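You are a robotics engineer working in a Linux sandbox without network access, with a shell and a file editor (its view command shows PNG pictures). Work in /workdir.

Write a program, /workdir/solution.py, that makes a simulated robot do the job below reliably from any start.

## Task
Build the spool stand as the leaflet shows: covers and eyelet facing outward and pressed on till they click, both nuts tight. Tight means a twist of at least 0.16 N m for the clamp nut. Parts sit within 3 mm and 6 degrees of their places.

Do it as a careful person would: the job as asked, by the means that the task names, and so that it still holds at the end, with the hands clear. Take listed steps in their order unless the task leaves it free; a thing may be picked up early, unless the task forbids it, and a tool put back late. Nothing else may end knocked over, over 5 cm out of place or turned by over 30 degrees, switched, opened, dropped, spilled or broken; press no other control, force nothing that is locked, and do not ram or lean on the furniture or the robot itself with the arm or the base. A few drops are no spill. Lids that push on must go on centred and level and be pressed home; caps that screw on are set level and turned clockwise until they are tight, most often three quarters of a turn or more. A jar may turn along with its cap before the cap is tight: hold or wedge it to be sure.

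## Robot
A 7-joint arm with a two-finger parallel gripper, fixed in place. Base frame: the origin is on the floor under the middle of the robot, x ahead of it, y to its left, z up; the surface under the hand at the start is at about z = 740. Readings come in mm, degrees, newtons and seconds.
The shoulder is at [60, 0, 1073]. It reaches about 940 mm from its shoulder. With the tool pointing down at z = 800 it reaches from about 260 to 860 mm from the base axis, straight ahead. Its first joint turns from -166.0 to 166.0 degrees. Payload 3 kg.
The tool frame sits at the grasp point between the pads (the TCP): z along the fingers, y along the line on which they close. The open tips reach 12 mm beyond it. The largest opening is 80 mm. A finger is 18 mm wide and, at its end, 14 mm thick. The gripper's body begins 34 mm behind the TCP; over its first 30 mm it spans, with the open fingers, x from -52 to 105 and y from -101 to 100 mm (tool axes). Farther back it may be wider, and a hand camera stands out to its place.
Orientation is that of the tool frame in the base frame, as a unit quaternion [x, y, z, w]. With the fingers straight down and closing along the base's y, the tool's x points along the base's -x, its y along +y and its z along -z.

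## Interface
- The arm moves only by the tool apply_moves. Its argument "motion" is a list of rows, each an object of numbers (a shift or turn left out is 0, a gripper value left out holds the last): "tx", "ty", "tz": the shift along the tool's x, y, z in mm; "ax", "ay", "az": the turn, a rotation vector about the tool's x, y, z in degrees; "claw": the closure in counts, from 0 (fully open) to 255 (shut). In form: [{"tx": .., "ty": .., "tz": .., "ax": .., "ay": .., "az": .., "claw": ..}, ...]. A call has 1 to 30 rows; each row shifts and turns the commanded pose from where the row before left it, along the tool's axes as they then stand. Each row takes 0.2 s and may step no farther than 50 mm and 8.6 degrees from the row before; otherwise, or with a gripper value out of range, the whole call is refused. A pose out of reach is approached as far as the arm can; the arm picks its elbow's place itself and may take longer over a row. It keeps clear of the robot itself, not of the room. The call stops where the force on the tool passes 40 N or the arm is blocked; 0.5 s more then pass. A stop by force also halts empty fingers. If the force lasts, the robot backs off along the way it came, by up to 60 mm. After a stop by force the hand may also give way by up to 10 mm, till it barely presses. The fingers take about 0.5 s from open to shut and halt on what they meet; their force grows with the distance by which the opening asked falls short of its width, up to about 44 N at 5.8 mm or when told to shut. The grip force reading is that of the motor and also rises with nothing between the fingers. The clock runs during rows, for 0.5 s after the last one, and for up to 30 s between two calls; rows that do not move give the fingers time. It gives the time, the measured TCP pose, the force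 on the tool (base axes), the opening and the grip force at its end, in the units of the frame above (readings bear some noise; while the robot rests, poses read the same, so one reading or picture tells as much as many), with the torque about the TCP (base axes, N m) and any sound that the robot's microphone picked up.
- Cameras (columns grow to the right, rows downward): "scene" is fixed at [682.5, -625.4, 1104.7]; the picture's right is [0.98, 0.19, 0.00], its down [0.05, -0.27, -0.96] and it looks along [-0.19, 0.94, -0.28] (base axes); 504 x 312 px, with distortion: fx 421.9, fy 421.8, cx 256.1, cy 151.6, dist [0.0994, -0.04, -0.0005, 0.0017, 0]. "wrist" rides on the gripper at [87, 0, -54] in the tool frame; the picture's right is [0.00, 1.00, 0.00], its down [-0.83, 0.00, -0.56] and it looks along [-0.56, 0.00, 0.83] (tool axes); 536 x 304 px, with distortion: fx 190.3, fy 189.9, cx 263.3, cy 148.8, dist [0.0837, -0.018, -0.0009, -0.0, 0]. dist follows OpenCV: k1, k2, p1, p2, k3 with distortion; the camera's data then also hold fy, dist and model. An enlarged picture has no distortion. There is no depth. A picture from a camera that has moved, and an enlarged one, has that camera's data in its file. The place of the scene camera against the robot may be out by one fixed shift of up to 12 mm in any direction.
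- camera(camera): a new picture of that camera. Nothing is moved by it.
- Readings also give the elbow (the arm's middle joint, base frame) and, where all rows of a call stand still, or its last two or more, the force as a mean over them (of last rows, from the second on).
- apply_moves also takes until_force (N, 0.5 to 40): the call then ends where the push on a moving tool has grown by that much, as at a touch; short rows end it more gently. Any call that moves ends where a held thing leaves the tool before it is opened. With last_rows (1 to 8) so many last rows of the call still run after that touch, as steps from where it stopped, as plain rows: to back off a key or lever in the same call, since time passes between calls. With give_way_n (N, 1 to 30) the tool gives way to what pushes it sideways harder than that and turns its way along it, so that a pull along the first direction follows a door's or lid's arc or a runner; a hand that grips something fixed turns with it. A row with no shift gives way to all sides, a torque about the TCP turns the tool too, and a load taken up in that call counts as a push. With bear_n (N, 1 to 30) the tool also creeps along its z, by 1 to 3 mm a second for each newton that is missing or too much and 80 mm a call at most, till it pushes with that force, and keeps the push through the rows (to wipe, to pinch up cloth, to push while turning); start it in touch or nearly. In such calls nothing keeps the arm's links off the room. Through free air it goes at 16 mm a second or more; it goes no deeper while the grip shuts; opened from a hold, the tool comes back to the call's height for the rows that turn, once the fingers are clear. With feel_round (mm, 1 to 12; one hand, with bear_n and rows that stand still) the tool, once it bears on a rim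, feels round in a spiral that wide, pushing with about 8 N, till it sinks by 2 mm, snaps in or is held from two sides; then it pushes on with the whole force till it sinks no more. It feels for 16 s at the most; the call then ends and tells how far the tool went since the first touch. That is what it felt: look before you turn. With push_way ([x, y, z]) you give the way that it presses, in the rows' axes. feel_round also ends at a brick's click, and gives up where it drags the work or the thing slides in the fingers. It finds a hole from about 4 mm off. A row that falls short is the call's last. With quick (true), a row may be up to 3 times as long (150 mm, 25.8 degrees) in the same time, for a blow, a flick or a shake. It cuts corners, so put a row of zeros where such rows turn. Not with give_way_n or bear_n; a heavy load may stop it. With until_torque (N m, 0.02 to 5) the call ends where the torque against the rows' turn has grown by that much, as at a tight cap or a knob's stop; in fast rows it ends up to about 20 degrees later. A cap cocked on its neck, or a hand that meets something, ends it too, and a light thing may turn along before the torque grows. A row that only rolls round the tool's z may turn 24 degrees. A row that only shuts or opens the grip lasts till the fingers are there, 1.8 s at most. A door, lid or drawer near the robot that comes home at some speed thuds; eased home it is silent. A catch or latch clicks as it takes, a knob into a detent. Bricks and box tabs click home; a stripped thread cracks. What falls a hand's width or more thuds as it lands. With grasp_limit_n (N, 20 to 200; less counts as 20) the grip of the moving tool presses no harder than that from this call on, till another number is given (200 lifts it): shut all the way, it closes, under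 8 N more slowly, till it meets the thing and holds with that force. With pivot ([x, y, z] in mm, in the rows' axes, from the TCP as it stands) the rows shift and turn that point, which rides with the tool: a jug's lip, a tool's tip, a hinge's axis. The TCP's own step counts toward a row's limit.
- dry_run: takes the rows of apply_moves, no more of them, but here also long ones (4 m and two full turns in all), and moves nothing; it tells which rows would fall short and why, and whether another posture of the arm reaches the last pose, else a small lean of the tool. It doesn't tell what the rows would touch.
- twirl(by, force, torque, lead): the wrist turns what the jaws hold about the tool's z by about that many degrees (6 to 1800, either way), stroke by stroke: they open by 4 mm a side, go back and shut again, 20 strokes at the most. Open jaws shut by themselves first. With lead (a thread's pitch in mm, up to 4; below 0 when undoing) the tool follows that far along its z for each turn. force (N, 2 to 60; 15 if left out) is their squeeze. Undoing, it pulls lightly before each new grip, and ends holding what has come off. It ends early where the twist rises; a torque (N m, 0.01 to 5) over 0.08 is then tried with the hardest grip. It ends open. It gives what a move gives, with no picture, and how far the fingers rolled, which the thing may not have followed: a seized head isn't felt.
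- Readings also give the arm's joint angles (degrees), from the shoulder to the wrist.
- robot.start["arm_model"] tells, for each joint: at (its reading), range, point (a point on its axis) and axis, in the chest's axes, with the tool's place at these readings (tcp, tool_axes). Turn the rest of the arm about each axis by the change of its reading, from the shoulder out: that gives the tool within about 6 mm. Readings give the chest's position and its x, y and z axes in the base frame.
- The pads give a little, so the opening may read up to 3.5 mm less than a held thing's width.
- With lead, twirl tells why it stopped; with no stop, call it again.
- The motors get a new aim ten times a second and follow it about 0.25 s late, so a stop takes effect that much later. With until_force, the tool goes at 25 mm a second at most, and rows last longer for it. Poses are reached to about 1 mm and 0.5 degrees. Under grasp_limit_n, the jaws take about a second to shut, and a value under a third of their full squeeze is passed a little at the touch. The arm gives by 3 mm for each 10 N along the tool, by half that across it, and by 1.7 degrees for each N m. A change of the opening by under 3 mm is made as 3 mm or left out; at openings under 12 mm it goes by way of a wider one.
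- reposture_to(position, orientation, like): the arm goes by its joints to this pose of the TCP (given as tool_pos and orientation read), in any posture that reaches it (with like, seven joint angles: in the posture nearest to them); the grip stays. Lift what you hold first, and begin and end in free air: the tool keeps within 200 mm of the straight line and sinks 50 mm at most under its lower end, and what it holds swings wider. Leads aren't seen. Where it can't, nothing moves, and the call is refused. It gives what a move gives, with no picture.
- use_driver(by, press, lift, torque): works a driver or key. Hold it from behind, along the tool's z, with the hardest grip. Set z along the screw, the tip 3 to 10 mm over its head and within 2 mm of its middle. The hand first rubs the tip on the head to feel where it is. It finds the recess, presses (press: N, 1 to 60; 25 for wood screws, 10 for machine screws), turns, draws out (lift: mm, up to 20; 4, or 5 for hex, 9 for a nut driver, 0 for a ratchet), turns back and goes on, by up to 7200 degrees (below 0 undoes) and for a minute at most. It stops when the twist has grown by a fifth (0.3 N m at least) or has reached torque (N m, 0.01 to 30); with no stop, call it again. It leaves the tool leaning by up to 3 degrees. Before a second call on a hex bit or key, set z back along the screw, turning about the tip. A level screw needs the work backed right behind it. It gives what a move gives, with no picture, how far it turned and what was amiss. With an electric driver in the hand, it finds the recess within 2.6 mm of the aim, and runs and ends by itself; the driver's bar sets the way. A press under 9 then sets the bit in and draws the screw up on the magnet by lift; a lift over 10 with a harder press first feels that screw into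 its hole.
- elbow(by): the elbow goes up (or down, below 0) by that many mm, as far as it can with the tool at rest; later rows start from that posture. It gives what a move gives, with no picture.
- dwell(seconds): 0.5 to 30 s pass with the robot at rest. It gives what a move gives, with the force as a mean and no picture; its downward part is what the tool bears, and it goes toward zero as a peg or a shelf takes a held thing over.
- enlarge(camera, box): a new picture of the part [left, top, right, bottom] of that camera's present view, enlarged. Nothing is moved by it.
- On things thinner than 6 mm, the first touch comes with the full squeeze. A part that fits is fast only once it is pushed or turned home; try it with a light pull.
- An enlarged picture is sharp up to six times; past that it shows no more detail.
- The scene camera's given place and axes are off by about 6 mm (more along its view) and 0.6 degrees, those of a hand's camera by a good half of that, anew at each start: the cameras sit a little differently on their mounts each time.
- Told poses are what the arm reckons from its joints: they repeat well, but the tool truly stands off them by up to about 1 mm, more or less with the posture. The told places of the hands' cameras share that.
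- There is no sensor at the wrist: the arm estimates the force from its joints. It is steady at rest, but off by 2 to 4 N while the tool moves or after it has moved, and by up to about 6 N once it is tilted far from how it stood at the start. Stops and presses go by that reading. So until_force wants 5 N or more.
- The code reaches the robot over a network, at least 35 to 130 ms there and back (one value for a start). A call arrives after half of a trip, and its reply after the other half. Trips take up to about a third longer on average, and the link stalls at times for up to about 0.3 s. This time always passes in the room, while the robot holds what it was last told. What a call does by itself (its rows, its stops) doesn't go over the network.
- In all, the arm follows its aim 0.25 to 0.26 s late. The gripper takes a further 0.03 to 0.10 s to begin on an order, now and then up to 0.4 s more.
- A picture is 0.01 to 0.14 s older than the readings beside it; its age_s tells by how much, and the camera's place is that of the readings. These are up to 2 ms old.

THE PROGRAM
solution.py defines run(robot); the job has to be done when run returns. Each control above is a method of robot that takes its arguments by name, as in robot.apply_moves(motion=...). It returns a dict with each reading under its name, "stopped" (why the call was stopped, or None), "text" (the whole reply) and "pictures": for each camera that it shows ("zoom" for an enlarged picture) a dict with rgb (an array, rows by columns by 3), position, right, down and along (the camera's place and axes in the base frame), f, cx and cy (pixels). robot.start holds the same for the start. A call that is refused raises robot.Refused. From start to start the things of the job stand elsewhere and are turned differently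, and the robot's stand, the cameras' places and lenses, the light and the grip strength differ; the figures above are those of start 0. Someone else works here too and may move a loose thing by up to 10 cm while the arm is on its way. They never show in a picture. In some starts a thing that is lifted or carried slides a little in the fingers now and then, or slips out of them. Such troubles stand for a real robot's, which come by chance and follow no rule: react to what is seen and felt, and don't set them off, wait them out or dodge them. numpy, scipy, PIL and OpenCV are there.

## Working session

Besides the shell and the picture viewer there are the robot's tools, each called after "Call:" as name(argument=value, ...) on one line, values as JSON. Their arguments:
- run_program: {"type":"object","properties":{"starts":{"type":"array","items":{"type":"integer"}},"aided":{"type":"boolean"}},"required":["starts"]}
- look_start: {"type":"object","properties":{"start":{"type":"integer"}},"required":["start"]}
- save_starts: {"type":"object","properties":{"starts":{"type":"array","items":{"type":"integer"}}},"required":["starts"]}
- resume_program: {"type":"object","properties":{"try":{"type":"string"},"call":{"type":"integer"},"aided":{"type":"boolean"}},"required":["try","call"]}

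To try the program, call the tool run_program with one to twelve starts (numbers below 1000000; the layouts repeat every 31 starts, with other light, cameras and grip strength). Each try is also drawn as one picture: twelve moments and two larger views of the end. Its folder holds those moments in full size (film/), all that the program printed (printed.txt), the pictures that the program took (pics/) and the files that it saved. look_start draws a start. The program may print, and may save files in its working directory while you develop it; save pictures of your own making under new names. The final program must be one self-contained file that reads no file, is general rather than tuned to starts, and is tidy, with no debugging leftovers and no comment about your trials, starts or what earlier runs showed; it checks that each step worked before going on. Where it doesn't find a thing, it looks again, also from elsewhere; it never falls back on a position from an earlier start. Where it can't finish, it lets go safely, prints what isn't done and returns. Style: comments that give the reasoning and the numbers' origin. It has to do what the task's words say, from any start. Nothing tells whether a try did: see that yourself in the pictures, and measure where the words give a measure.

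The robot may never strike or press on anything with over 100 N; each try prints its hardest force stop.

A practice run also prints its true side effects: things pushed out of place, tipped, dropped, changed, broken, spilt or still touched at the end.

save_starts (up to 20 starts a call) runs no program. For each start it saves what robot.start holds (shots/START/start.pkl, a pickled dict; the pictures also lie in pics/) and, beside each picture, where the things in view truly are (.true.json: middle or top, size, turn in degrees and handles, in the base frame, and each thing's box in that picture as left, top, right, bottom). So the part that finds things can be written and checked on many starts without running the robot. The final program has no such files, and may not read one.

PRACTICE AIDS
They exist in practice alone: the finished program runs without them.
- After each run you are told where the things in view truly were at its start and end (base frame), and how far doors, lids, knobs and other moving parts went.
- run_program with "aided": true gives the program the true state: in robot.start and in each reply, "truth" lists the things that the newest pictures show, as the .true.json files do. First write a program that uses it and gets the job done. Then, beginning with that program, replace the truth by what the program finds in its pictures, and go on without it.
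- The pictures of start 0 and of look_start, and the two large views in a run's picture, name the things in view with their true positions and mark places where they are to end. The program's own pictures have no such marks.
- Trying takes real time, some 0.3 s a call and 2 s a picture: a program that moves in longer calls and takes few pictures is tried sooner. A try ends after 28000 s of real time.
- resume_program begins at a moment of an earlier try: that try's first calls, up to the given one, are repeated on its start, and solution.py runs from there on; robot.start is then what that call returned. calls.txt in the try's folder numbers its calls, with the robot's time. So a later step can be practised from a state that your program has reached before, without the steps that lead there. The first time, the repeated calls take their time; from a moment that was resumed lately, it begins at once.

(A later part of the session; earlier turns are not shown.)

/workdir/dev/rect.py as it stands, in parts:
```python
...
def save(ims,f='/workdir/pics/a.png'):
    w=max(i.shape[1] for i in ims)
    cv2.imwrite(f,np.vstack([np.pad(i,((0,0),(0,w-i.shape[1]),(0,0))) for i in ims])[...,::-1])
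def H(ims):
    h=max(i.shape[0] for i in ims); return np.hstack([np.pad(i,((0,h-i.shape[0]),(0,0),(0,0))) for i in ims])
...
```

```bash
cd /workdir; cat dev/c_view.py dev/d_arm.py; cat dev/build.py lay.py mont.py
```

```text
from a_geom import *  # build:drop


# ---------------------------------------------------------------- pictures

class View:
    """A picture without distortion. mount: the camera's true pose in its told frame."""

    def __init__(self, picture, mount=np.eye(4)):
        self.rgb = picture["rgb"]
        self.f = picture["f"]
        self.centre = np.array([picture["cx"], picture["cy"]])
        R = np.column_stack([picture["right"], picture["down"], picture["along"]])
        self.told = pose(Rotation.from_matrix(R).as_matrix(), picture["position"])
        self.pose = self.told @ mount
        self.size = np.array(self.rgb.shape[1::-1])
        # The square root lifts the edges of black parts to the level of those of bright ones.
        self.tone = cv2.GaussianBlur(np.sqrt(self.rgb.astype(np.float32) + 8) * 16, (0, 0), 0.8)
        self.screens = []

    @property
    def eye(self):
        return self.pose[:3, 3]

    def project(self, points):
        local = apply(inverse(self.pose), points)
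        return self.centre + self.f * local[..., :2] / np.maximum(local[..., 2:], 1)

    def inside(self, pixels, border=0):
        return ((pixels >= border) & (pixels <= self.size - 1 - border)).all(-1)

    def on_plane(self, pixels, z):
        rays = np.insert((np.asarray(pixels, float) - self.centre) / self.f, 2, 1, axis=-1)
        rays = rays @ self.pose[:3, :3].T
        return self.eye + rays * (z - self.eye[2]) / rays[..., 2:]

    def sample(self, image, pixels):
        pixels = pixels.astype(np.float32)
        return cv2.remap(image, pixels[..., 0], pixels[..., 1], cv2.INTER_LINEAR,
                         borderMode=cv2.BORDER_REPLICATE)

    def visible_edges(self, shape, T, screens=()):
        """The shape's edge points that should show, and the edges' normals in the picture."""
        local, along = shape.edges(apply(inverse(T), self.eye))
        points = apply(T, local)
        pixels = self.project(points)
        run = self.project(apply(T, local + 0.1 * along)) - pixels
        scale = self.f / np.linalg.norm(points - self.eye, axis=1)
        keep = self.inside(pixels, 3) & (np.linalg.norm(run, axis=1) > 0.03 * scale)
        for other, place, grow in list(screens) + self.screens:
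            if keep.any():
                back = inverse(place)
                keep[keep] = ~other.hides(apply(back, self.eye), apply(back, points[keep]), grow)
        return local[keep], pixels[keep], unit(run[keep]) @ np.array([[0, 1], [-1, 0]])

    def find_edges(self, pixels, normals, reach):
        """For each point, the offset along its normal to the likeliest edge, and its contrast."""
        n = int(np.ceil(reach)) + 2
        steps = np.arange(-n, n + 1)
        line = pixels[:, None] + steps[:, None] * normals[:, None]
        aside = 1.5 * normals[:, None, ::-1] * (1, -1)
        profile = sum(self.sample(self.tone, line + k * aside) for k in (-1, 0, 1)) / 3
        slope = np.linalg.norm(profile[:, 2:] - profile[:, :-2], axis=2) / 2
        before, here, after = slope[:, :-2], slope[:, 1:-1], slope[:, 2:]
        peak = (here >= before) & (here > after)
        offset = steps[2:-2] + 0.5 * (before - after) / np.minimum(before - 2 * here + after, -1e-6)
        merit = peak * here / (here + 12) * np.exp(-(np.where(peak, offset, 0) / reach) ** 2)
        best = np.arange(len(pixels)), merit.argmax(1)
        return np.where(peak, offset, 0)[best], (here * peak)[best]

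    def gradient(self, points, normals):
        """How far each point's image moves along its normal as the point moves (px per mm)."""
        local = apply(inverse(self.pose), points)
        depth = local[:, 2:]
        back = -(normals * local[:, :2]).sum(1, keepdims=True) / depth
        return (self.f / depth * np.hstack([normals, back])) @ self.pose[:3, :3].T


def fit(shape, start, views, sigma, reaches=(3, 2, 1.2, 0.7, 0.5), screens=(), frame=np.eye(3)):
    """Moves the shape from start until its edges lie on those in the views.

    sigma: how far start may be off (mm along, then degrees about, the axes of frame).
    reaches: how far edges are sought in each round (mm).
    Returns the pose and the share of the edges that were found where the pose puts them.
    """
    both = np.kron(np.eye(2), frame)
    prior = both @ np.diag((np.asarray(sigma, float) * np.repeat([1, np.pi / 180], 3)) ** -2) @ both.T
    T, moved = start, np.zeros(6)
    for reach in reaches:
        centre = apply(T, shape.middle)
        normal, pull = prior.copy(), -prior @ moved
        for view in views:
            points, slope, miss, weight, _ = measure(view, shape, T, reach, screens)
            rows = np.hstack([slope, np.cross(points - centre, slope)])
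            normal += rows.T @ (rows * weight[:, None])
            pull += rows.T @ (weight * miss)
        step = np.linalg.solve(normal, pull)
        moved += step
        T = shifted(turned(T, Rotation.from_rotvec(step[3:]).as_matrix(), centre), step[:3])
    return T, match(shape, T, views, screens)


def measure(view, shape, T, reach, screens=()):
    """Edge points, how their misses change with position, the misses (mm), weights and hits."""
    local, pixels, normals = view.visible_edges(shape, T, screens)
    points = apply(T, local)
    if len(points) < 6:
        return points[:0], points[:0], np.zeros(0), np.zeros(0), np.zeros(0, bool)
    scale = view.f / np.median(apply(inverse(view.pose), points)[:, 2])
    width = max(2.0, reach * scale)
    offset, contrast = view.find_edges(pixels, normals, width)
    # Neighbouring points share the model's errors, so each counts as good to 0.4 mm only.
    error = max(0.4, 0.7 / scale)
    weight = (contrast > 2.5) * contrast / (contrast + 8) / (1 + (offset / (0.35 * width)) ** 2)
    hits = (contrast > 2.5) & (abs(offset) < max(0.9, 0.3 * scale))
    return points, view.gradient(points, normals) / scale, offset / scale, weight / error ** 2, hits


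def match(shape, T, views, screens=()):
    hits = np.concatenate([measure(v, shape, T, 0.5, screens)[4] for v in views])
    return hits.mean() if len(hits) >= 20 else 0.0
from b_shapes import *  # build:drop


# ---------------------------------------------------------------- the arm

DOWN = np.diag([-1.0, 1, -1])


def upright(yaw):
    """The tool pointing down, its camera looking out toward the heading yaw."""
    return turn(Z, yaw) @ DOWN


def lean_and_yaw(R):
    """Splits an orientation into a lean from the vertical (rotation vector) and a yaw."""
    axis = np.cross(-Z, R[:, 2])
    lean = axis * angle_between(-Z, R[:, 2]) / max(np.linalg.norm(axis), 1e-9)
    return lean, heading(-(turn(lean, -1) @ R)[:, 0])


class Kinematics:
    """The arm's told model, solved for many tool poses at once."""

    def __init__(self, start):
        model = start["arm_model"]
        chest = pose(np.array(start["chest axes"]).T, start["chest position"])
        self.at = np.array(model["at"], float)
        self.low, self.high = np.array(model["range"], float).T
        self.points = apply(chest, model["point"])
        self.axes = unit(model["axis"]) @ chest[:3, :3].T
        self.tool = chest @ pose(np.array(model["tool_axes"]).T, model["tcp"])
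        self.shoulder = self.points[1]

    def forward(self, q):
        R, p = np.tile(np.eye(3), (len(q), 1, 1)), np.zeros((len(q), 3))
        points, directions = [], []
        for point, axis, angle in zip(self.points, self.axes, (q - self.at).T):
            points.append(R @ point + p)
            directions.append(R @ axis)
            R = R @ Rotation.from_rotvec(np.outer(angle, axis), degrees=True).as_matrix()
            p = points[-1] - R @ point
        return (R @ self.tool[:3, :3], R @ self.tool[:3, 3] + p,
                np.stack(points, 1), np.stack(directions, 1))

    def solve(self, poses):
        """Joint angles with the elbow up, the degrees they have to spare, and the wrist's place."""
        poses = np.reshape(poses, (-1, 4, 4))
        goal_R, goal_p = poses[:, :3, :3], poses[:, :3, 3]
        out = goal_p - 150 * goal_R[:, :, 2] - self.shoulder
        swing = np.degrees(np.arctan2(out[:, 1], out[:, 0]))
        side = goal_R[:, :, 1]
        q = np.tile([0.0, 35, 0, 105, 0, 40, 0], (len(poses), 1))
        q[:, 0] = swing
        q[:, 6] = swing - np.degrees(np.arctan2(-side[:, 0], side[:, 1]))
        for i in range(28):
            R, p, points, directions = self.forward(q)
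            # Turns are weighed as the 200 mm from wrist to TCP make them move.
            miss = np.hstack([goal_p - p, 200 * Rotation.from_matrix(
                goal_R @ R.transpose(0, 2, 1)).as_rotvec()])
            J = np.concatenate([np.cross(directions, p[:, None] - points), 200 * directions], 2)
            home = np.zeros_like(q)
            home[:, 2] = -0.3 * np.radians(q[:, 2]) * (i < 20)
            square = J.transpose(0, 2, 1) @ J + 300 * np.eye(6)
            rest = miss - np.einsum("nj,njk->nk", home, J)
            step = np.degrees(home + (J @ np.linalg.solve(square, rest[..., None]))[..., 0])
            q += step / np.maximum(1, abs(step).max(1, keepdims=True) / 15)
        middle = (self.low[6] + self.high[6]) / 2
        q[:, 6] = middle + wrap(q[:, 6] - middle)
        # The elbow reads 27 degrees when it is straight.
        low = np.maximum(self.low, [-999, -999, -999, 27, -999, -999, -999])
        spare = np.minimum(q - low, self.high - q).min(1)
        spare[np.linalg.norm(miss, axis=1) > 1.5] = -99
        return q, spare, points[:, 4]


class Arm:
    """Moves the tool and keeps its newest readings."""

    def __init__(self, robot):
        self.robot = robot
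        self.kinematics = Kinematics(robot.start)
        self.heard = ""
        self.read(robot.start)

    def read(self, reply):
        self.reply = reply
        self.pose = pose(Rotation.from_quat(reply["orientation"]).as_matrix(), reply["tool_pos"])
        self.force = np.array(reply["ft_force"])
        self.torque = np.array(reply["wrist_torque"])
        self.joints = np.array(reply["joint angles"])
        self.opening = reply["opening"]
        self.squeeze = reply["grasp_force"]
        self.heard += " ".join(l for l in reply["text"].lower().splitlines() if "sound" in l)
        return not reply["stopped"]

    @property
    def place(self):
        return self.pose[:3, 3]

    def send(self, rows, **options):
        for i in range(0, len(rows), 30):
            if not self.read(self.robot.apply_moves(motion=rows[i:i + 30], **options)):
                return False
        return True

    def follow(self, poses, step=45.0, opening=None, still=0, **options):
        """Goes through the poses in straight legs; False where the move was stopped."""
        rows, here = [], self.pose
        for goal in poses:
            shift = goal[:3, 3] - here[:3, 3]
            spin = rotation_vector(here[:3, :3].T @ goal[:3, :3])
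            n = max(1, int(np.ceil(max(np.linalg.norm(shift) / step, np.linalg.norm(spin) / 8.3))))
            for k in range(n):
                local = (here[:3, :3] @ turn(spin, k / n)).T @ shift
                rows.append(dict(zip(("tx", "ty", "tz", "ax", "ay", "az"),
                                     map(float, np.r_[local, spin] / n))))
            here = goal
        if opening is not None:
            rows[0]["claw"] = self.counts(opening)
        return self.send(rows + [{"tz": 0}] * still, **options)

    def nudge(self, by, **options):
        """Shifts the commanded pose, whatever the tool lags behind it."""
        return self.follow([shifted(self.pose, by)], **options)

    def settle(self, goal, within=0.3, tries=4):
        """Works off the up to 1 mm by which the joints' friction leaves the tool short."""
        for _ in range(tries):
            spin = rotation_vector(goal[:3, :3] @ self.pose[:3, :3].T)
            if np.linalg.norm(goal[:3, 3] - self.place) < within and np.linalg.norm(spin) < within:
                break
            self.follow([goal])

    @staticmethod
    def counts(opening):
        return int(np.clip(round(255 * (1 - opening / 80)), 0, 255))

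    def jaws(self, opening, **options):
        self.send([{"claw": self.counts(opening)}], **options)
        return self.opening

    def sweep_to(self, goal):
        """Poses from here to goal that turn the wrist the way round its last joint allows."""
        q = self.kinematics.solve(goal)[0][0]
        (lean0, yaw0), (lean1, yaw1) = (lean_and_yaw(T[:3, :3]) for T in (self.pose, goal))
        needed = (q - self.joints) @ (1, 0, 0.7, 0, -0.7, 0, -1)
        spin = needed + wrap(yaw1 - yaw0 - needed)
        shift = goal[:3, 3] - self.place
        n = int(np.ceil(max(np.linalg.norm(shift) / 44, 0.5,
                            np.hypot(spin, np.linalg.norm(lean1 - lean0)) / 7.9)))
        return [pose(turn(lean0 + (lean1 - lean0) * t, 1) @ upright(yaw0 + spin * t),
                     self.place + shift * t) for t in np.arange(1, n + 1) / n]
import sys,re
out=[]
for f in sys.argv[1:]:
    s=open('/workdir/dev/'+f).read()
    s=''.join(l for l in s.splitlines(True) if '# build:drop' not in l)
    out.append(s.strip('\n')+'\n')
open('/workdir/solution.py','w').write('\n\n'.join(out))
import pickle, json, numpy as np
def truth(i):
    T={}
    for c in ['scene','wrist']:
        for t in json.load(open(f'shots/{i}/pics/000_{c}.true.json'))['things']:
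            T[(t['name'],tuple(t.get('centre',t.get('top',[0]))))]=t
    return list(T.values())
if __name__=='__main__':
  for i in range(20):
    s=pickle.load(open(f'shots/{i}/start.pkl','rb'))
    print(i,s['tool_pos'],s['orientation'],s['pictures']['scene']['position'], s['joint angles'])
    print('   ','; '.join(f"{t['name'].split()[-1]} {[int(x) for x in t['centre']]} {t.get('yaw')} {t.get('tilt') or ''}" for t in truth(i) if 'bearing' not in t['name'] and 'cover' not in t['name']))
import sys,glob
from PIL import Image, ImageDraw
def mont(fs,cols=3,out='/workdir/pics/a.png',scale=1):
    ims=[Image.open(f).convert('RGB') for f in fs]
    ims=[i.resize((int(i.width*scale),int(i.height*scale)),Image.LANCZOS) if scale!=1 else i for i in ims]
    w=max(i.width for i in ims);h=max(i.height for i in ims)
    W=Image.new('RGB',(w*cols,h*((len(ims)+cols-1)//cols)))
    for k,(i,f) in enumerate(zip(ims,fs)):
        ImageDraw.Draw(i).text((2,2),f.split('/')[-1][:-4],fill=(255,255,0))
        W.paste(i,((k%cols)*w,(k//cols)*h))
    W.save(out)
if __name__=='__main__':
    cols=int(sys.argv[1]); sc=float(sys.argv[2]); mont(sys.argv[3:],cols,scale=sc)
```

View /workdir/start0/pics/000_scene.png

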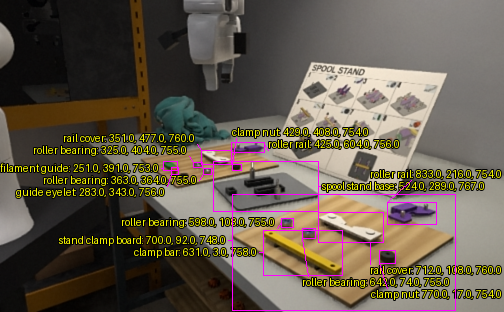

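```bash
cd /workdir; ls pics runs/009_start0 runs/009_start0/pics runs/007_start10 | head -120; cat dev/e3.py dev/x_lib.py; cat dev/t_dims.py; python3 -c "
import json
print(json.dumps(json.load(open('shots/0/pics/000_wrist.true.json')))[:3000])"
```

```text
pics:
a.png
b.png
leaf.png
m_scene.png
m_wrist.png

runs/007_start10:
calls.txt
film
film.png
meas.pkl
pics
printed.txt
solution.py

runs/009_start0:
calls.txt
film
film.png
pics
printed.txt
solution.py
survey.pkl

runs/009_start0/pics:
000_scene.json
000_scene.png
000_wrist.json
000_wrist.png
002_zoom.json
002_zoom.png
003_zoom.json
003_zoom.png
004_zoom.json
004_zoom.png
005_zoom.json
005_zoom.png
006_zoom.json
006_zoom.png
008_zoom.json
008_zoom.png
009_zoom.json
009_zoom.png
010_zoom.json
010_zoom.png
011_zoom.json
011_zoom.png
012_zoom.json
012_zoom.png
015_zoom.json
015_zoom.png
016_zoom.json
016_zoom.png
017_zoom.json
017_zoom.png
018_zoom.json
018_zoom.png
019_zoom.json
019_zoom.png
027_zoom.json
027_zoom.png
028_zoom.json
028_zoom.png
036_zoom.json
036_zoom.png
037_zoom.json
037_zoom.png
045_zoom.json
045_zoom.png
046_zoom.json
046_zoom.png
import pickle
def snap(robot,box):
    return robot.enlarge(camera='wrist',box=[float(b) for b in box])['pictures']['zoom']
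def run(robot):
    a=Arm(robot); D={'start':{k:v for k,v in robot.start.items() if k!='pictures'},'views':[],'fingers':[]}
    def go(T,**k):
        a.follow(a.sweep_to(T),still=1,**k)
        q,sp,_=a.kinematics.solve(T)
        print((a.place-T[:3,3]).round(1),rotation_vector(a.pose[:3,:3]@T[:3,:3].T).round(2),a.joints,q[0].round(0),sp.round(0))
    for az in (5,35,65):
        go(pose(upright(az)@turn(Y,12),turn(Z,az)@[560,0,1030]))
        D['views'].append((a.pose,[snap(robot,b) for b in ([0,0,536,304],[50,0,318,152],[218,0,486,152],[50,90,318,242],[218,90,486,242])]))
    for az,op in ((35,80),(35,40),(35,12)):
        T=pose(upright(az),turn(Z,az)@[500,0,900+op])
        go(T,opening=op)
        for i in range(5):
            a.follow([T]); print('   ',(a.place-T[:3,3]).round(1),rotation_vector(a.pose[:3,:3]@T[:3,:3].T).round(2))
        D['fingers'].append((a.pose,a.opening,[snap(robot,[263+s*(op/2+7)*2.05-50,195,263+s*(op/2+7)*2.05+50,252]) for s in (-1,1)]))
    pickle.dump(D,open('survey.pkl','wb'))
import numpy as np, cv2, pickle
from scipy.spatial.transform import Rotation as Rot
def rotz(a): return Rot.from_euler('z',a,degrees=True).as_matrix()
DOWN=np.diag([-1.,1,-1])
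def unit(v):
    v=np.asarray(v,float); return v/np.linalg.norm(v)
class Arm:
    def __init__(s,robot):
        s.robot=robot; s.take(robot.start)
    def take(s,r):
        s.r=r
        if 'tool_pos' in r:
            s.p=np.array(r['tool_pos'],float); s.R=Rot.from_quat(r['orientation']).as_matrix()
        return r
    def rows(s,p,R,step=45,turn=8,p0=None,R0=None):
        p0=s.p if p0 is None else p0; R0=s.R if R0 is None else R0
        rv=Rot.from_matrix(R0.T@R).as_rotvec(degrees=True); d=np.asarray(p,float)-p0
        n=int(max(1,np.ceil(np.linalg.norm(d)/step),np.ceil(np.linalg.norm(rv)/turn)))
        out=[]
        for i in range(n):
            Ri=R0@Rot.from_rotvec(rv*i/n,degrees=True).as_matrix()
            t=Ri.T@d/n
            out.append(dict(tx=t[0],ty=t[1],tz=t[2],ax=rv[0]/n,ay=rv[1]/n,az=rv[2]/n))
        return [{k:float(v) for k,v in r.items()} for r in out]
    def go(s,p,R=None,step=45,turn=8,claw=None,**kw):
        R=s.R if R is None else R
        rows=s.rows(p,R,step,turn)
        if claw is not None: rows[0]['claw']=claw
        for i in range(0,len(rows),30):
            r=s.take(s.robot.apply_moves(motion=rows[i:i+30],**kw))
            if r['stopped']: print('STOP',r['stopped']); break
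        return r
    def zoom(s,P,size):
        pic=s.robot.camera(camera='wrist')['pictures']['wrist']
        return s.zoomp(pic,P,size)
    def zoomp(s,pic,P,size):
        d=np.asarray(P)-pic['position']; z=d@pic['along']
        u=pic['cx']+pic['f']*(d@pic['right'])/z; v=pic['cy']+pic['f']*(d@pic['down'])/z
        w=max(44.7,size/2*pic['f']/z); h=w*304/536
        w=min(w,268);h=min(h,152);u=np.clip(u,w,536-w);v=np.clip(v,h,304-h)
        return s.robot.enlarge(camera='wrist',box=[float(u-w),float(v-h),float(u+w),float(v+h)])['pictures']['zoom']
import pickle,sys
from c_view import *
from t_shapes0 import S
from rect import H,V,g,save
D=pickle.load(open('../runs/007_start10/meas.pkl','rb'))
def P0(name,c,yaw):
    R=turn(Z,yaw); return pose(R,np.array(c,float)-R@S[name].middle)
T={'base':P0('base',(574,336,767),-129),'rail':P0('rail',(400,534,756.5),-45),'cover':P0('cover',(345,480,760),-45),'guide':P0('guide',(247,391,753),45),
   'eyelet':P0('eyelet',(243,348,756),0),'nut':P0('nut',(274,451,754.5),0),'bar':P0('bar',(639,-8,758),-43),'bearing':P0('bearing',(616,99,755.5),0)}
VW={n:[View(p) for p in D[n]] for n in T}
def obs(n,v,reach_mm,Tn):
    loc,px,nm=v.visible_edges(S[n],Tn)
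    if len(loc)<5: return None
    P=apply(Tn,loc); sc=v.f/np.median(apply(inverse(v.pose),P)[:,2])
    off,st=v.find_edges(px,nm,max(1.5,reach_mm*sc))
    G=v.gradient(P,nm)/sc; r=off/sc
    w=(st>2.5)*st/(st+8)/(1+(r/(0.35*reach_mm))**2)
    return loc,P,G,r,w
mount=np.eye(4); names=list(T)
for reach in (6,6,5,4,3,3,2,2,1.5,1,1,.7,.7,.7):
    N=6+6*len(names); A=np.eye(N)*1e-3; b=np.zeros(N)
    for i,n in enumerate(names):
        c=apply(T[n],S[n].middle)
        if n!='base':
            A[6+6*i+3,6+6*i+3]+=1e8;A[6+6*i+4,6+6*i+4]+=1e8
        for v in VW[n]:
            v.pose=v.told@mount
            o=obs(n,v,reach,T[n])
            if o is None: continue
            loc,P,G,r,w=o
            J=np.zeros((len(r),N)); Rc=v.pose[:3,:3]
            J[:,:3]=-G@Rc; J[:,3:6]=-np.cross(P-v.eye,G)@Rc
            J[:,6+6*i:9+6*i]=G; J[:,9+6*i:12+6*i]=np.cross(P-c,G)
            A+=J.T@(J*w[:,None]); b+=J.T@(w*r)
    x=np.linalg.solve(A,b)
    mount=mount@pose(Rotation.from_rotvec(x[3:6]).as_matrix(),x[:3])
    for i,n in enumerate(names):
        c=apply(T[n],S[n].middle); d=x[6+6*i:12+6*i]
        T[n]=shifted(turned(T[n],Rotation.from_rotvec(d[3:]).as_matrix(),c),d[:3])
    print(reach,mount[:3,3].round(2),rotation_vector(mount[:3,:3]).round(3))
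for n in names: print(n,apply(T[n],S[n].middle).round(2),rotation_vector(T[n][:3,:3]).round(2))
pickle.dump((mount,T),open('fit0.pkl','wb'))
def overlay(v,n,Tn,sc=2):
    im=cv2.resize(g(v.rgb,.6),None,fx=sc,fy=sc,interpolation=cv2.INTER_CUBIC)
    for p in v.visible_edges(S[n],Tn)[1]: cv2.circle(im,tuple(np.round((p+.5)*sc-.5).astype(int)),1,(255,0,0) if n!='eyelet' else (0,255,255),-1)
    return im
if __name__=='__main__':
    L=[('base',7),('base',9),('base',11),('rail',2),('rail',0),('cover',2),('guide',2),('eyelet',2),('nut',2)]
    ims=[overlay(VW[n][i],n,T[n],1.2) for n,i in L]
    save([H(ims[k:k+3]) for k in (0,3,6)],'/workdir/pics/b.png')
{"time_s": 0.0, "things": [{"name": "spool stand base", "centre": [524.0, 289.0, 767.0], "size": [170.0, 200.0, 54.0], "yaw": -55.0, "tilt": 0, "foot_top_z": [740.0, 794.0], "box": [291, 24, 426, 168]}, {"name": "roller rail", "centre": [425.0, 604.0, 756.0], "size": [114.0, 48.0, 18.0], "yaw": 61.0, "tilt": 7, "foot_top_z": [740.0, 772.0]}, {"name": "roller bearing", "centre": [363.0, 364.0, 755.0], "size": [22.0, 22.0, 7.0], "yaw": -46.0, "tilt": 0, "foot_top_z": [752.0, 759.0], "box": [451, -15, 478, 2]}, {"name": "roller bearing", "centre": [325.0, 404.0, 755.0], "size": [22.0, 22.0, 7.0], "yaw": -46.0, "tilt": 0, "foot_top_z": [752.0, 759.0]}, {"name": "roller rail", "centre": [833.0, 216.0, 754.0], "size": [114.0, 48.0, 18.0], "yaw": -130.0, "tilt": 5, "foot_top_z": [740.0, 769.0], "box": [278, 209, 316, 232]}, {"name": "roller bearing", "centre": [598.0, 108.0, 755.0], "size": [22.0, 22.0, 7.0], "yaw": -38.0, "tilt": 0, "foot_top_z": [752.0, 759.0], "box": [252, 144, 263, 155]}, {"name": "roller bearing", "centre": [642.0, 74.0, 755.0], "size": [22.0, 22.0, 7.0], "yaw": -38.0, "tilt": 0, "foot_top_z": [752.0, 759.0], "box":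 [237, 161, 247, 172]}, {"name": "clamp bar", "centre": [631.0, 3.0, 758.0], "size": [158.0, 16.0, 8.0], "yaw": -38.0, "tilt": 0, "foot_top_z": [754.0, 762.0], "box": [186, 135, 232, 188]}, {"name": "filament guide", "centre": [251.0, 391.0, 753.0], "size": [24.0, 57.0, 10.0], "yaw": 44.0, "tilt": 0, "foot_top_z": [748.0, 758.0]}, {"name": "rail cover", "centre": [351.0, 477.0, 760.0], "size": [114.0, 36.0, 8.0], "yaw": -46.0, "tilt": 0, "foot_top_z": [756.0, 764.0], "box": [508, -16, 552, 27]}, {"name": "clamp nut", "centre": [429.0, 408.0, 754.0], "size": [24.0, 24.0, 13.0], "yaw": -157.0, "tilt": 0, "foot_top_z": [748.0, 761.0], "box": [455, 39, 483, 60]}, {"name": "rail cover", "centre": [712.0, 108.0, 760.0], "size": [114.0, 36.0, 8.0], "yaw": -38.0, "tilt": 0, "foot_top_z": [756.0, 764.0], "box": [238, 172, 280, 208]}, {"name": "clamp nut", "centre": [770.0, 17.0, 754.0], "size": [24.0, 24.0, 13.0], "yaw": 28.0, "tilt": 0, "foot_top_z": [748.0, 761.0], "box": [217, 202, 227, 211]}, {"name": "guide eyelet", "centre": [283.0, 343.0, 756.0], "size": [16.0, 16.0, 16.0], "yaw": 71.0, "tilt": 0, "foot_top_z": [748.0, 764.0]}, {"name": "stand clamp board", "centre": [700.0, 92.0, 748.0], "size": [260.0, 300.0, 17.0], "yaw": -38.0, "tilt": 0, "foot_top_z": [740.0, 757.0], "box": [165, 102, 339, 234]}]}
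```

View /workdir/pics/leaf.png

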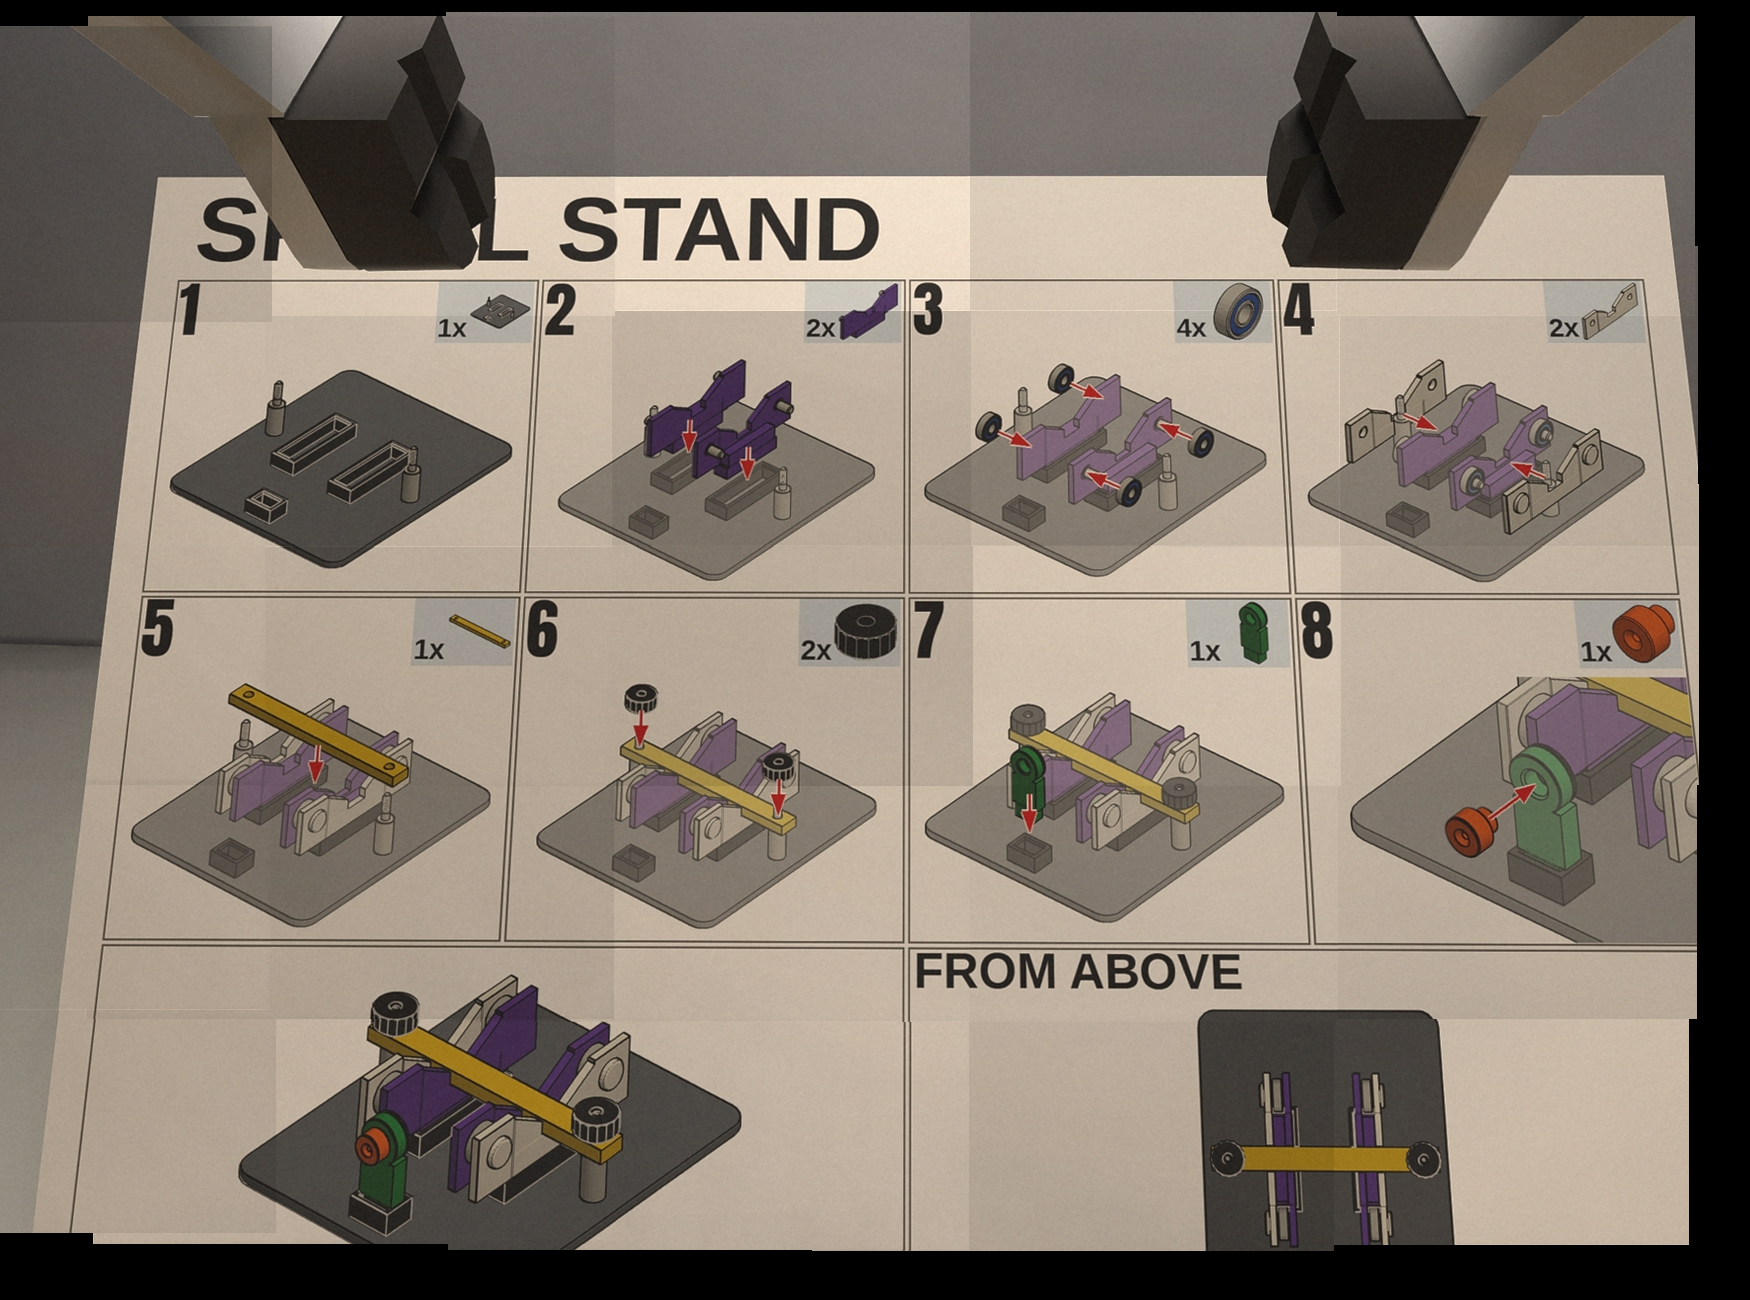

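```bash
cd /workdir; python3 mont.py 3 1 runs/009_start0/pics/{002,008,015,003,004,005,009,010,011,012,016,017}_zoom.png; python3 -c "
from PIL import Image; print(Image.open('pics/a.png').size)"
```

```text
(1608, 1224)
```

View /workdir/pics/a.png

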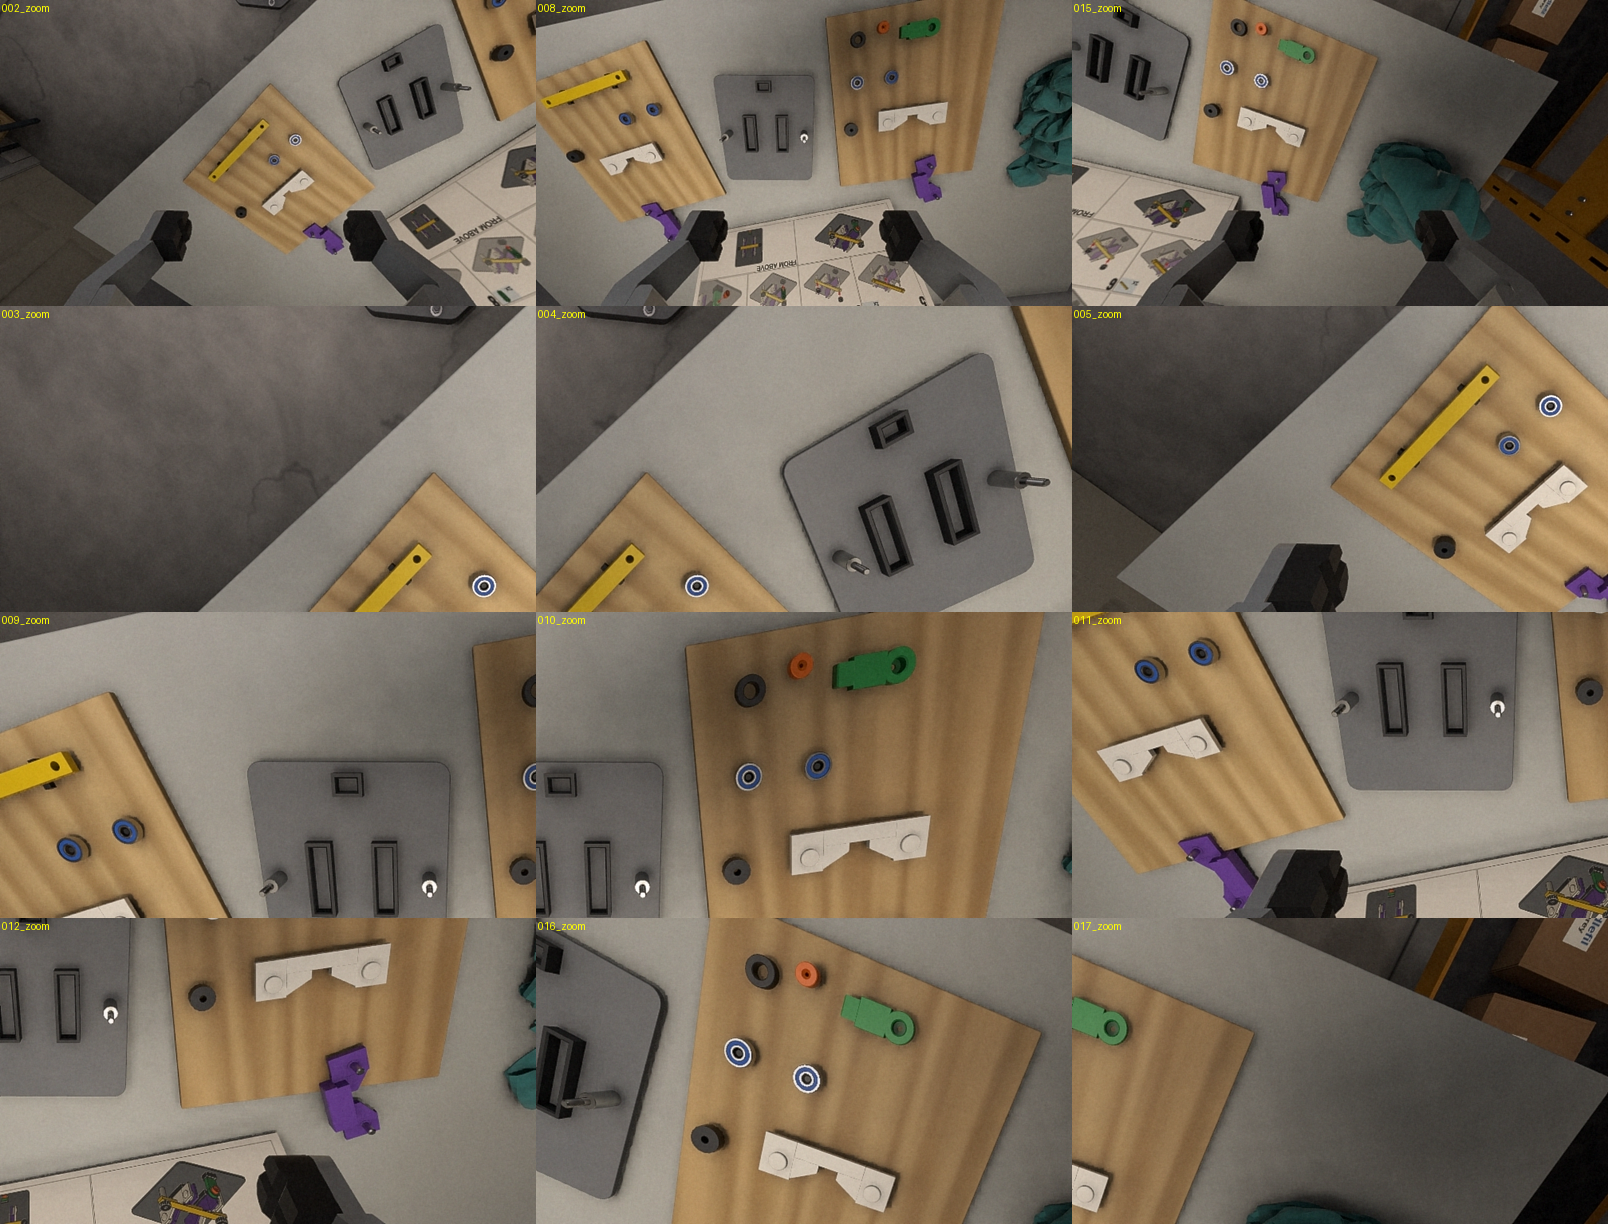

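```bash
cd /workdir; python3 mont.py 3 1 runs/009_start{1,2,3,4,5,13,16,17,19}/pics/008_zoom.png
```

```text
Traceback (most recent call last):
  File "/workdir/mont.py", line 13, in <module>
    cols=int(sys.argv[1]); sc=float(sys.argv[2]); mont(sys.argv[3:],cols,scale=sc)
                                                  ~~~~^^^^^^^^^^^^^^^^^^^^^^^^^^^^
  File "/workdir/mont.py", line 4, in mont
    ims=[Image.open(f).convert('RGB') for f in fs]
         ~~~~~~~~~~^^^
FileNotFoundError: [Errno 2] No such file or directory: 'runs/009_start1/pics/008_zoom.png'
```

View /workdir/pics/a.png

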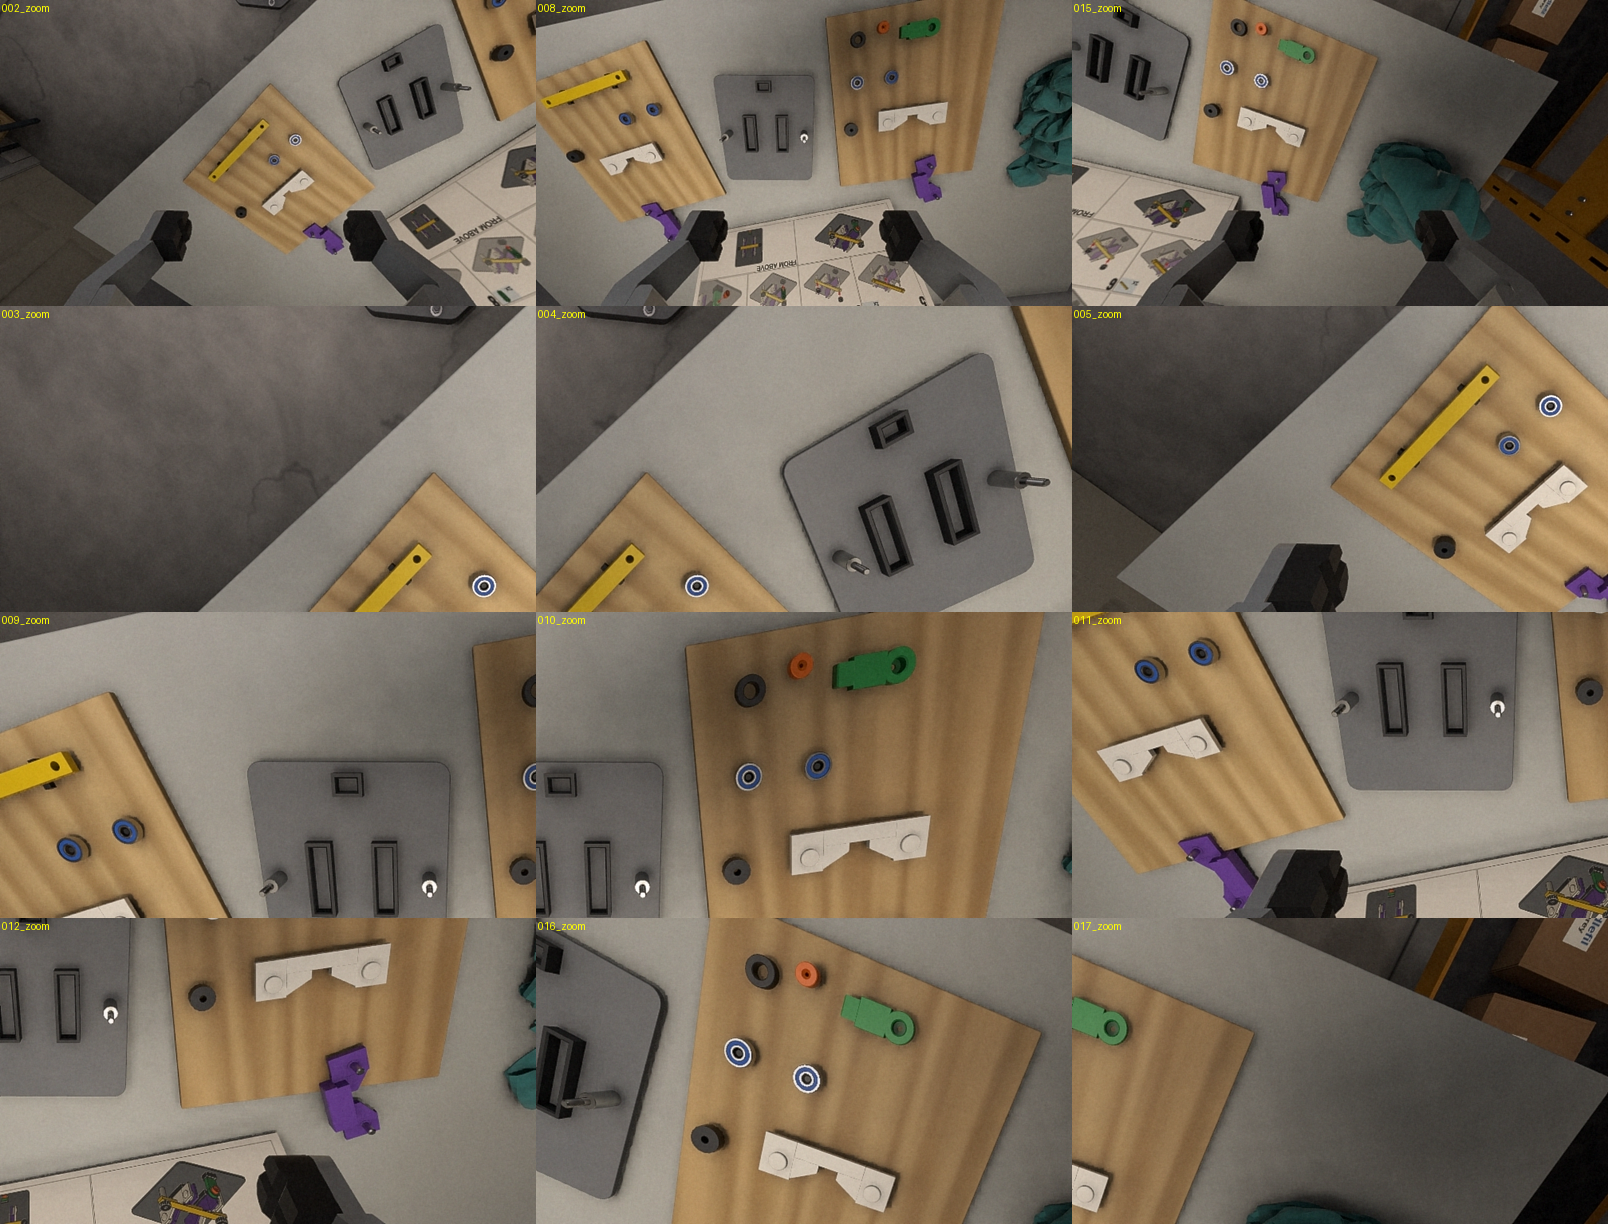

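```bash
cd /workdir/dev; cat rect.py; cat > t_m.py <<'E'
import pickle,numpy as np
from rect import H,V,save
ims=[pickle.load(open(f'../runs/009_start{i}/survey.pkl','rb'))['views'][1][1][0]['rgb'] for i in (1,2,3,4,5,13,16,17,19)]
save([H(ims[k:k+3]) for k in (0,3,6)],'/workdir/pics/a.png')
E
python3 t_m.py
```

```text
import numpy as np, cv2, pickle
from x_lib import rotz
def proj(pic,P):
    d=P-pic['position']; z=d@pic['along']
    return np.stack([pic['cx']+pic['f']*(d@pic['right'])/z, pic['cy']+pic['f']*(d@pic['down'])/z],-1)
def rect(pic,o,ex,ey,w,h,s=8,grid=10,gamma=0.6):
    u,v=np.meshgrid(np.arange(-w*s,w*s)/s,-np.arange(-h*s,h*s)/s)
    P=np.asarray(o,float)+u[...,None]*np.asarray(ex)+v[...,None]*np.asarray(ey)
    q=proj(pic,P).astype(np.float32)
    im=cv2.remap(pic['rgb'],q[...,0],q[...,1],cv2.INTER_CUBIC)
    im=(255*(im/255.)**gamma).astype(np.uint8)
    for x in range(-(w//grid)*grid,w+1,grid):
        for y in range(-(h//grid)*grid,h+1,grid):
            cv2.drawMarker(im,(int((x+w)*s),int((h-y)*s)),(255,0,0) if x and y else (0,255,255),cv2.MARKER_CROSS,5,1)
    return im
def save(ims,f='/workdir/pics/a.png'):
    w=max(i.shape[1] for i in ims)
    cv2.imwrite(f,np.vstack([np.pad(i,((0,0),(0,w-i.shape[1]),(0,0))) for i in ims])[...,::-1])
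def H(ims):
    h=max(i.shape[0] for i in ims); return np.hstack([np.pad(i,((0,h-i.shape[0]),(0,0),(0,0))) for i in ims])
def V(ims):
    w=max(i.shape[1] for i in ims); return np.vstack([np.pad(i,((0,0),(0,w-i.shape[1]),(0,0))) for i in ims])
def g(im,e=.5): return (255*(im/255.)**e).astype(np.uint8)
```

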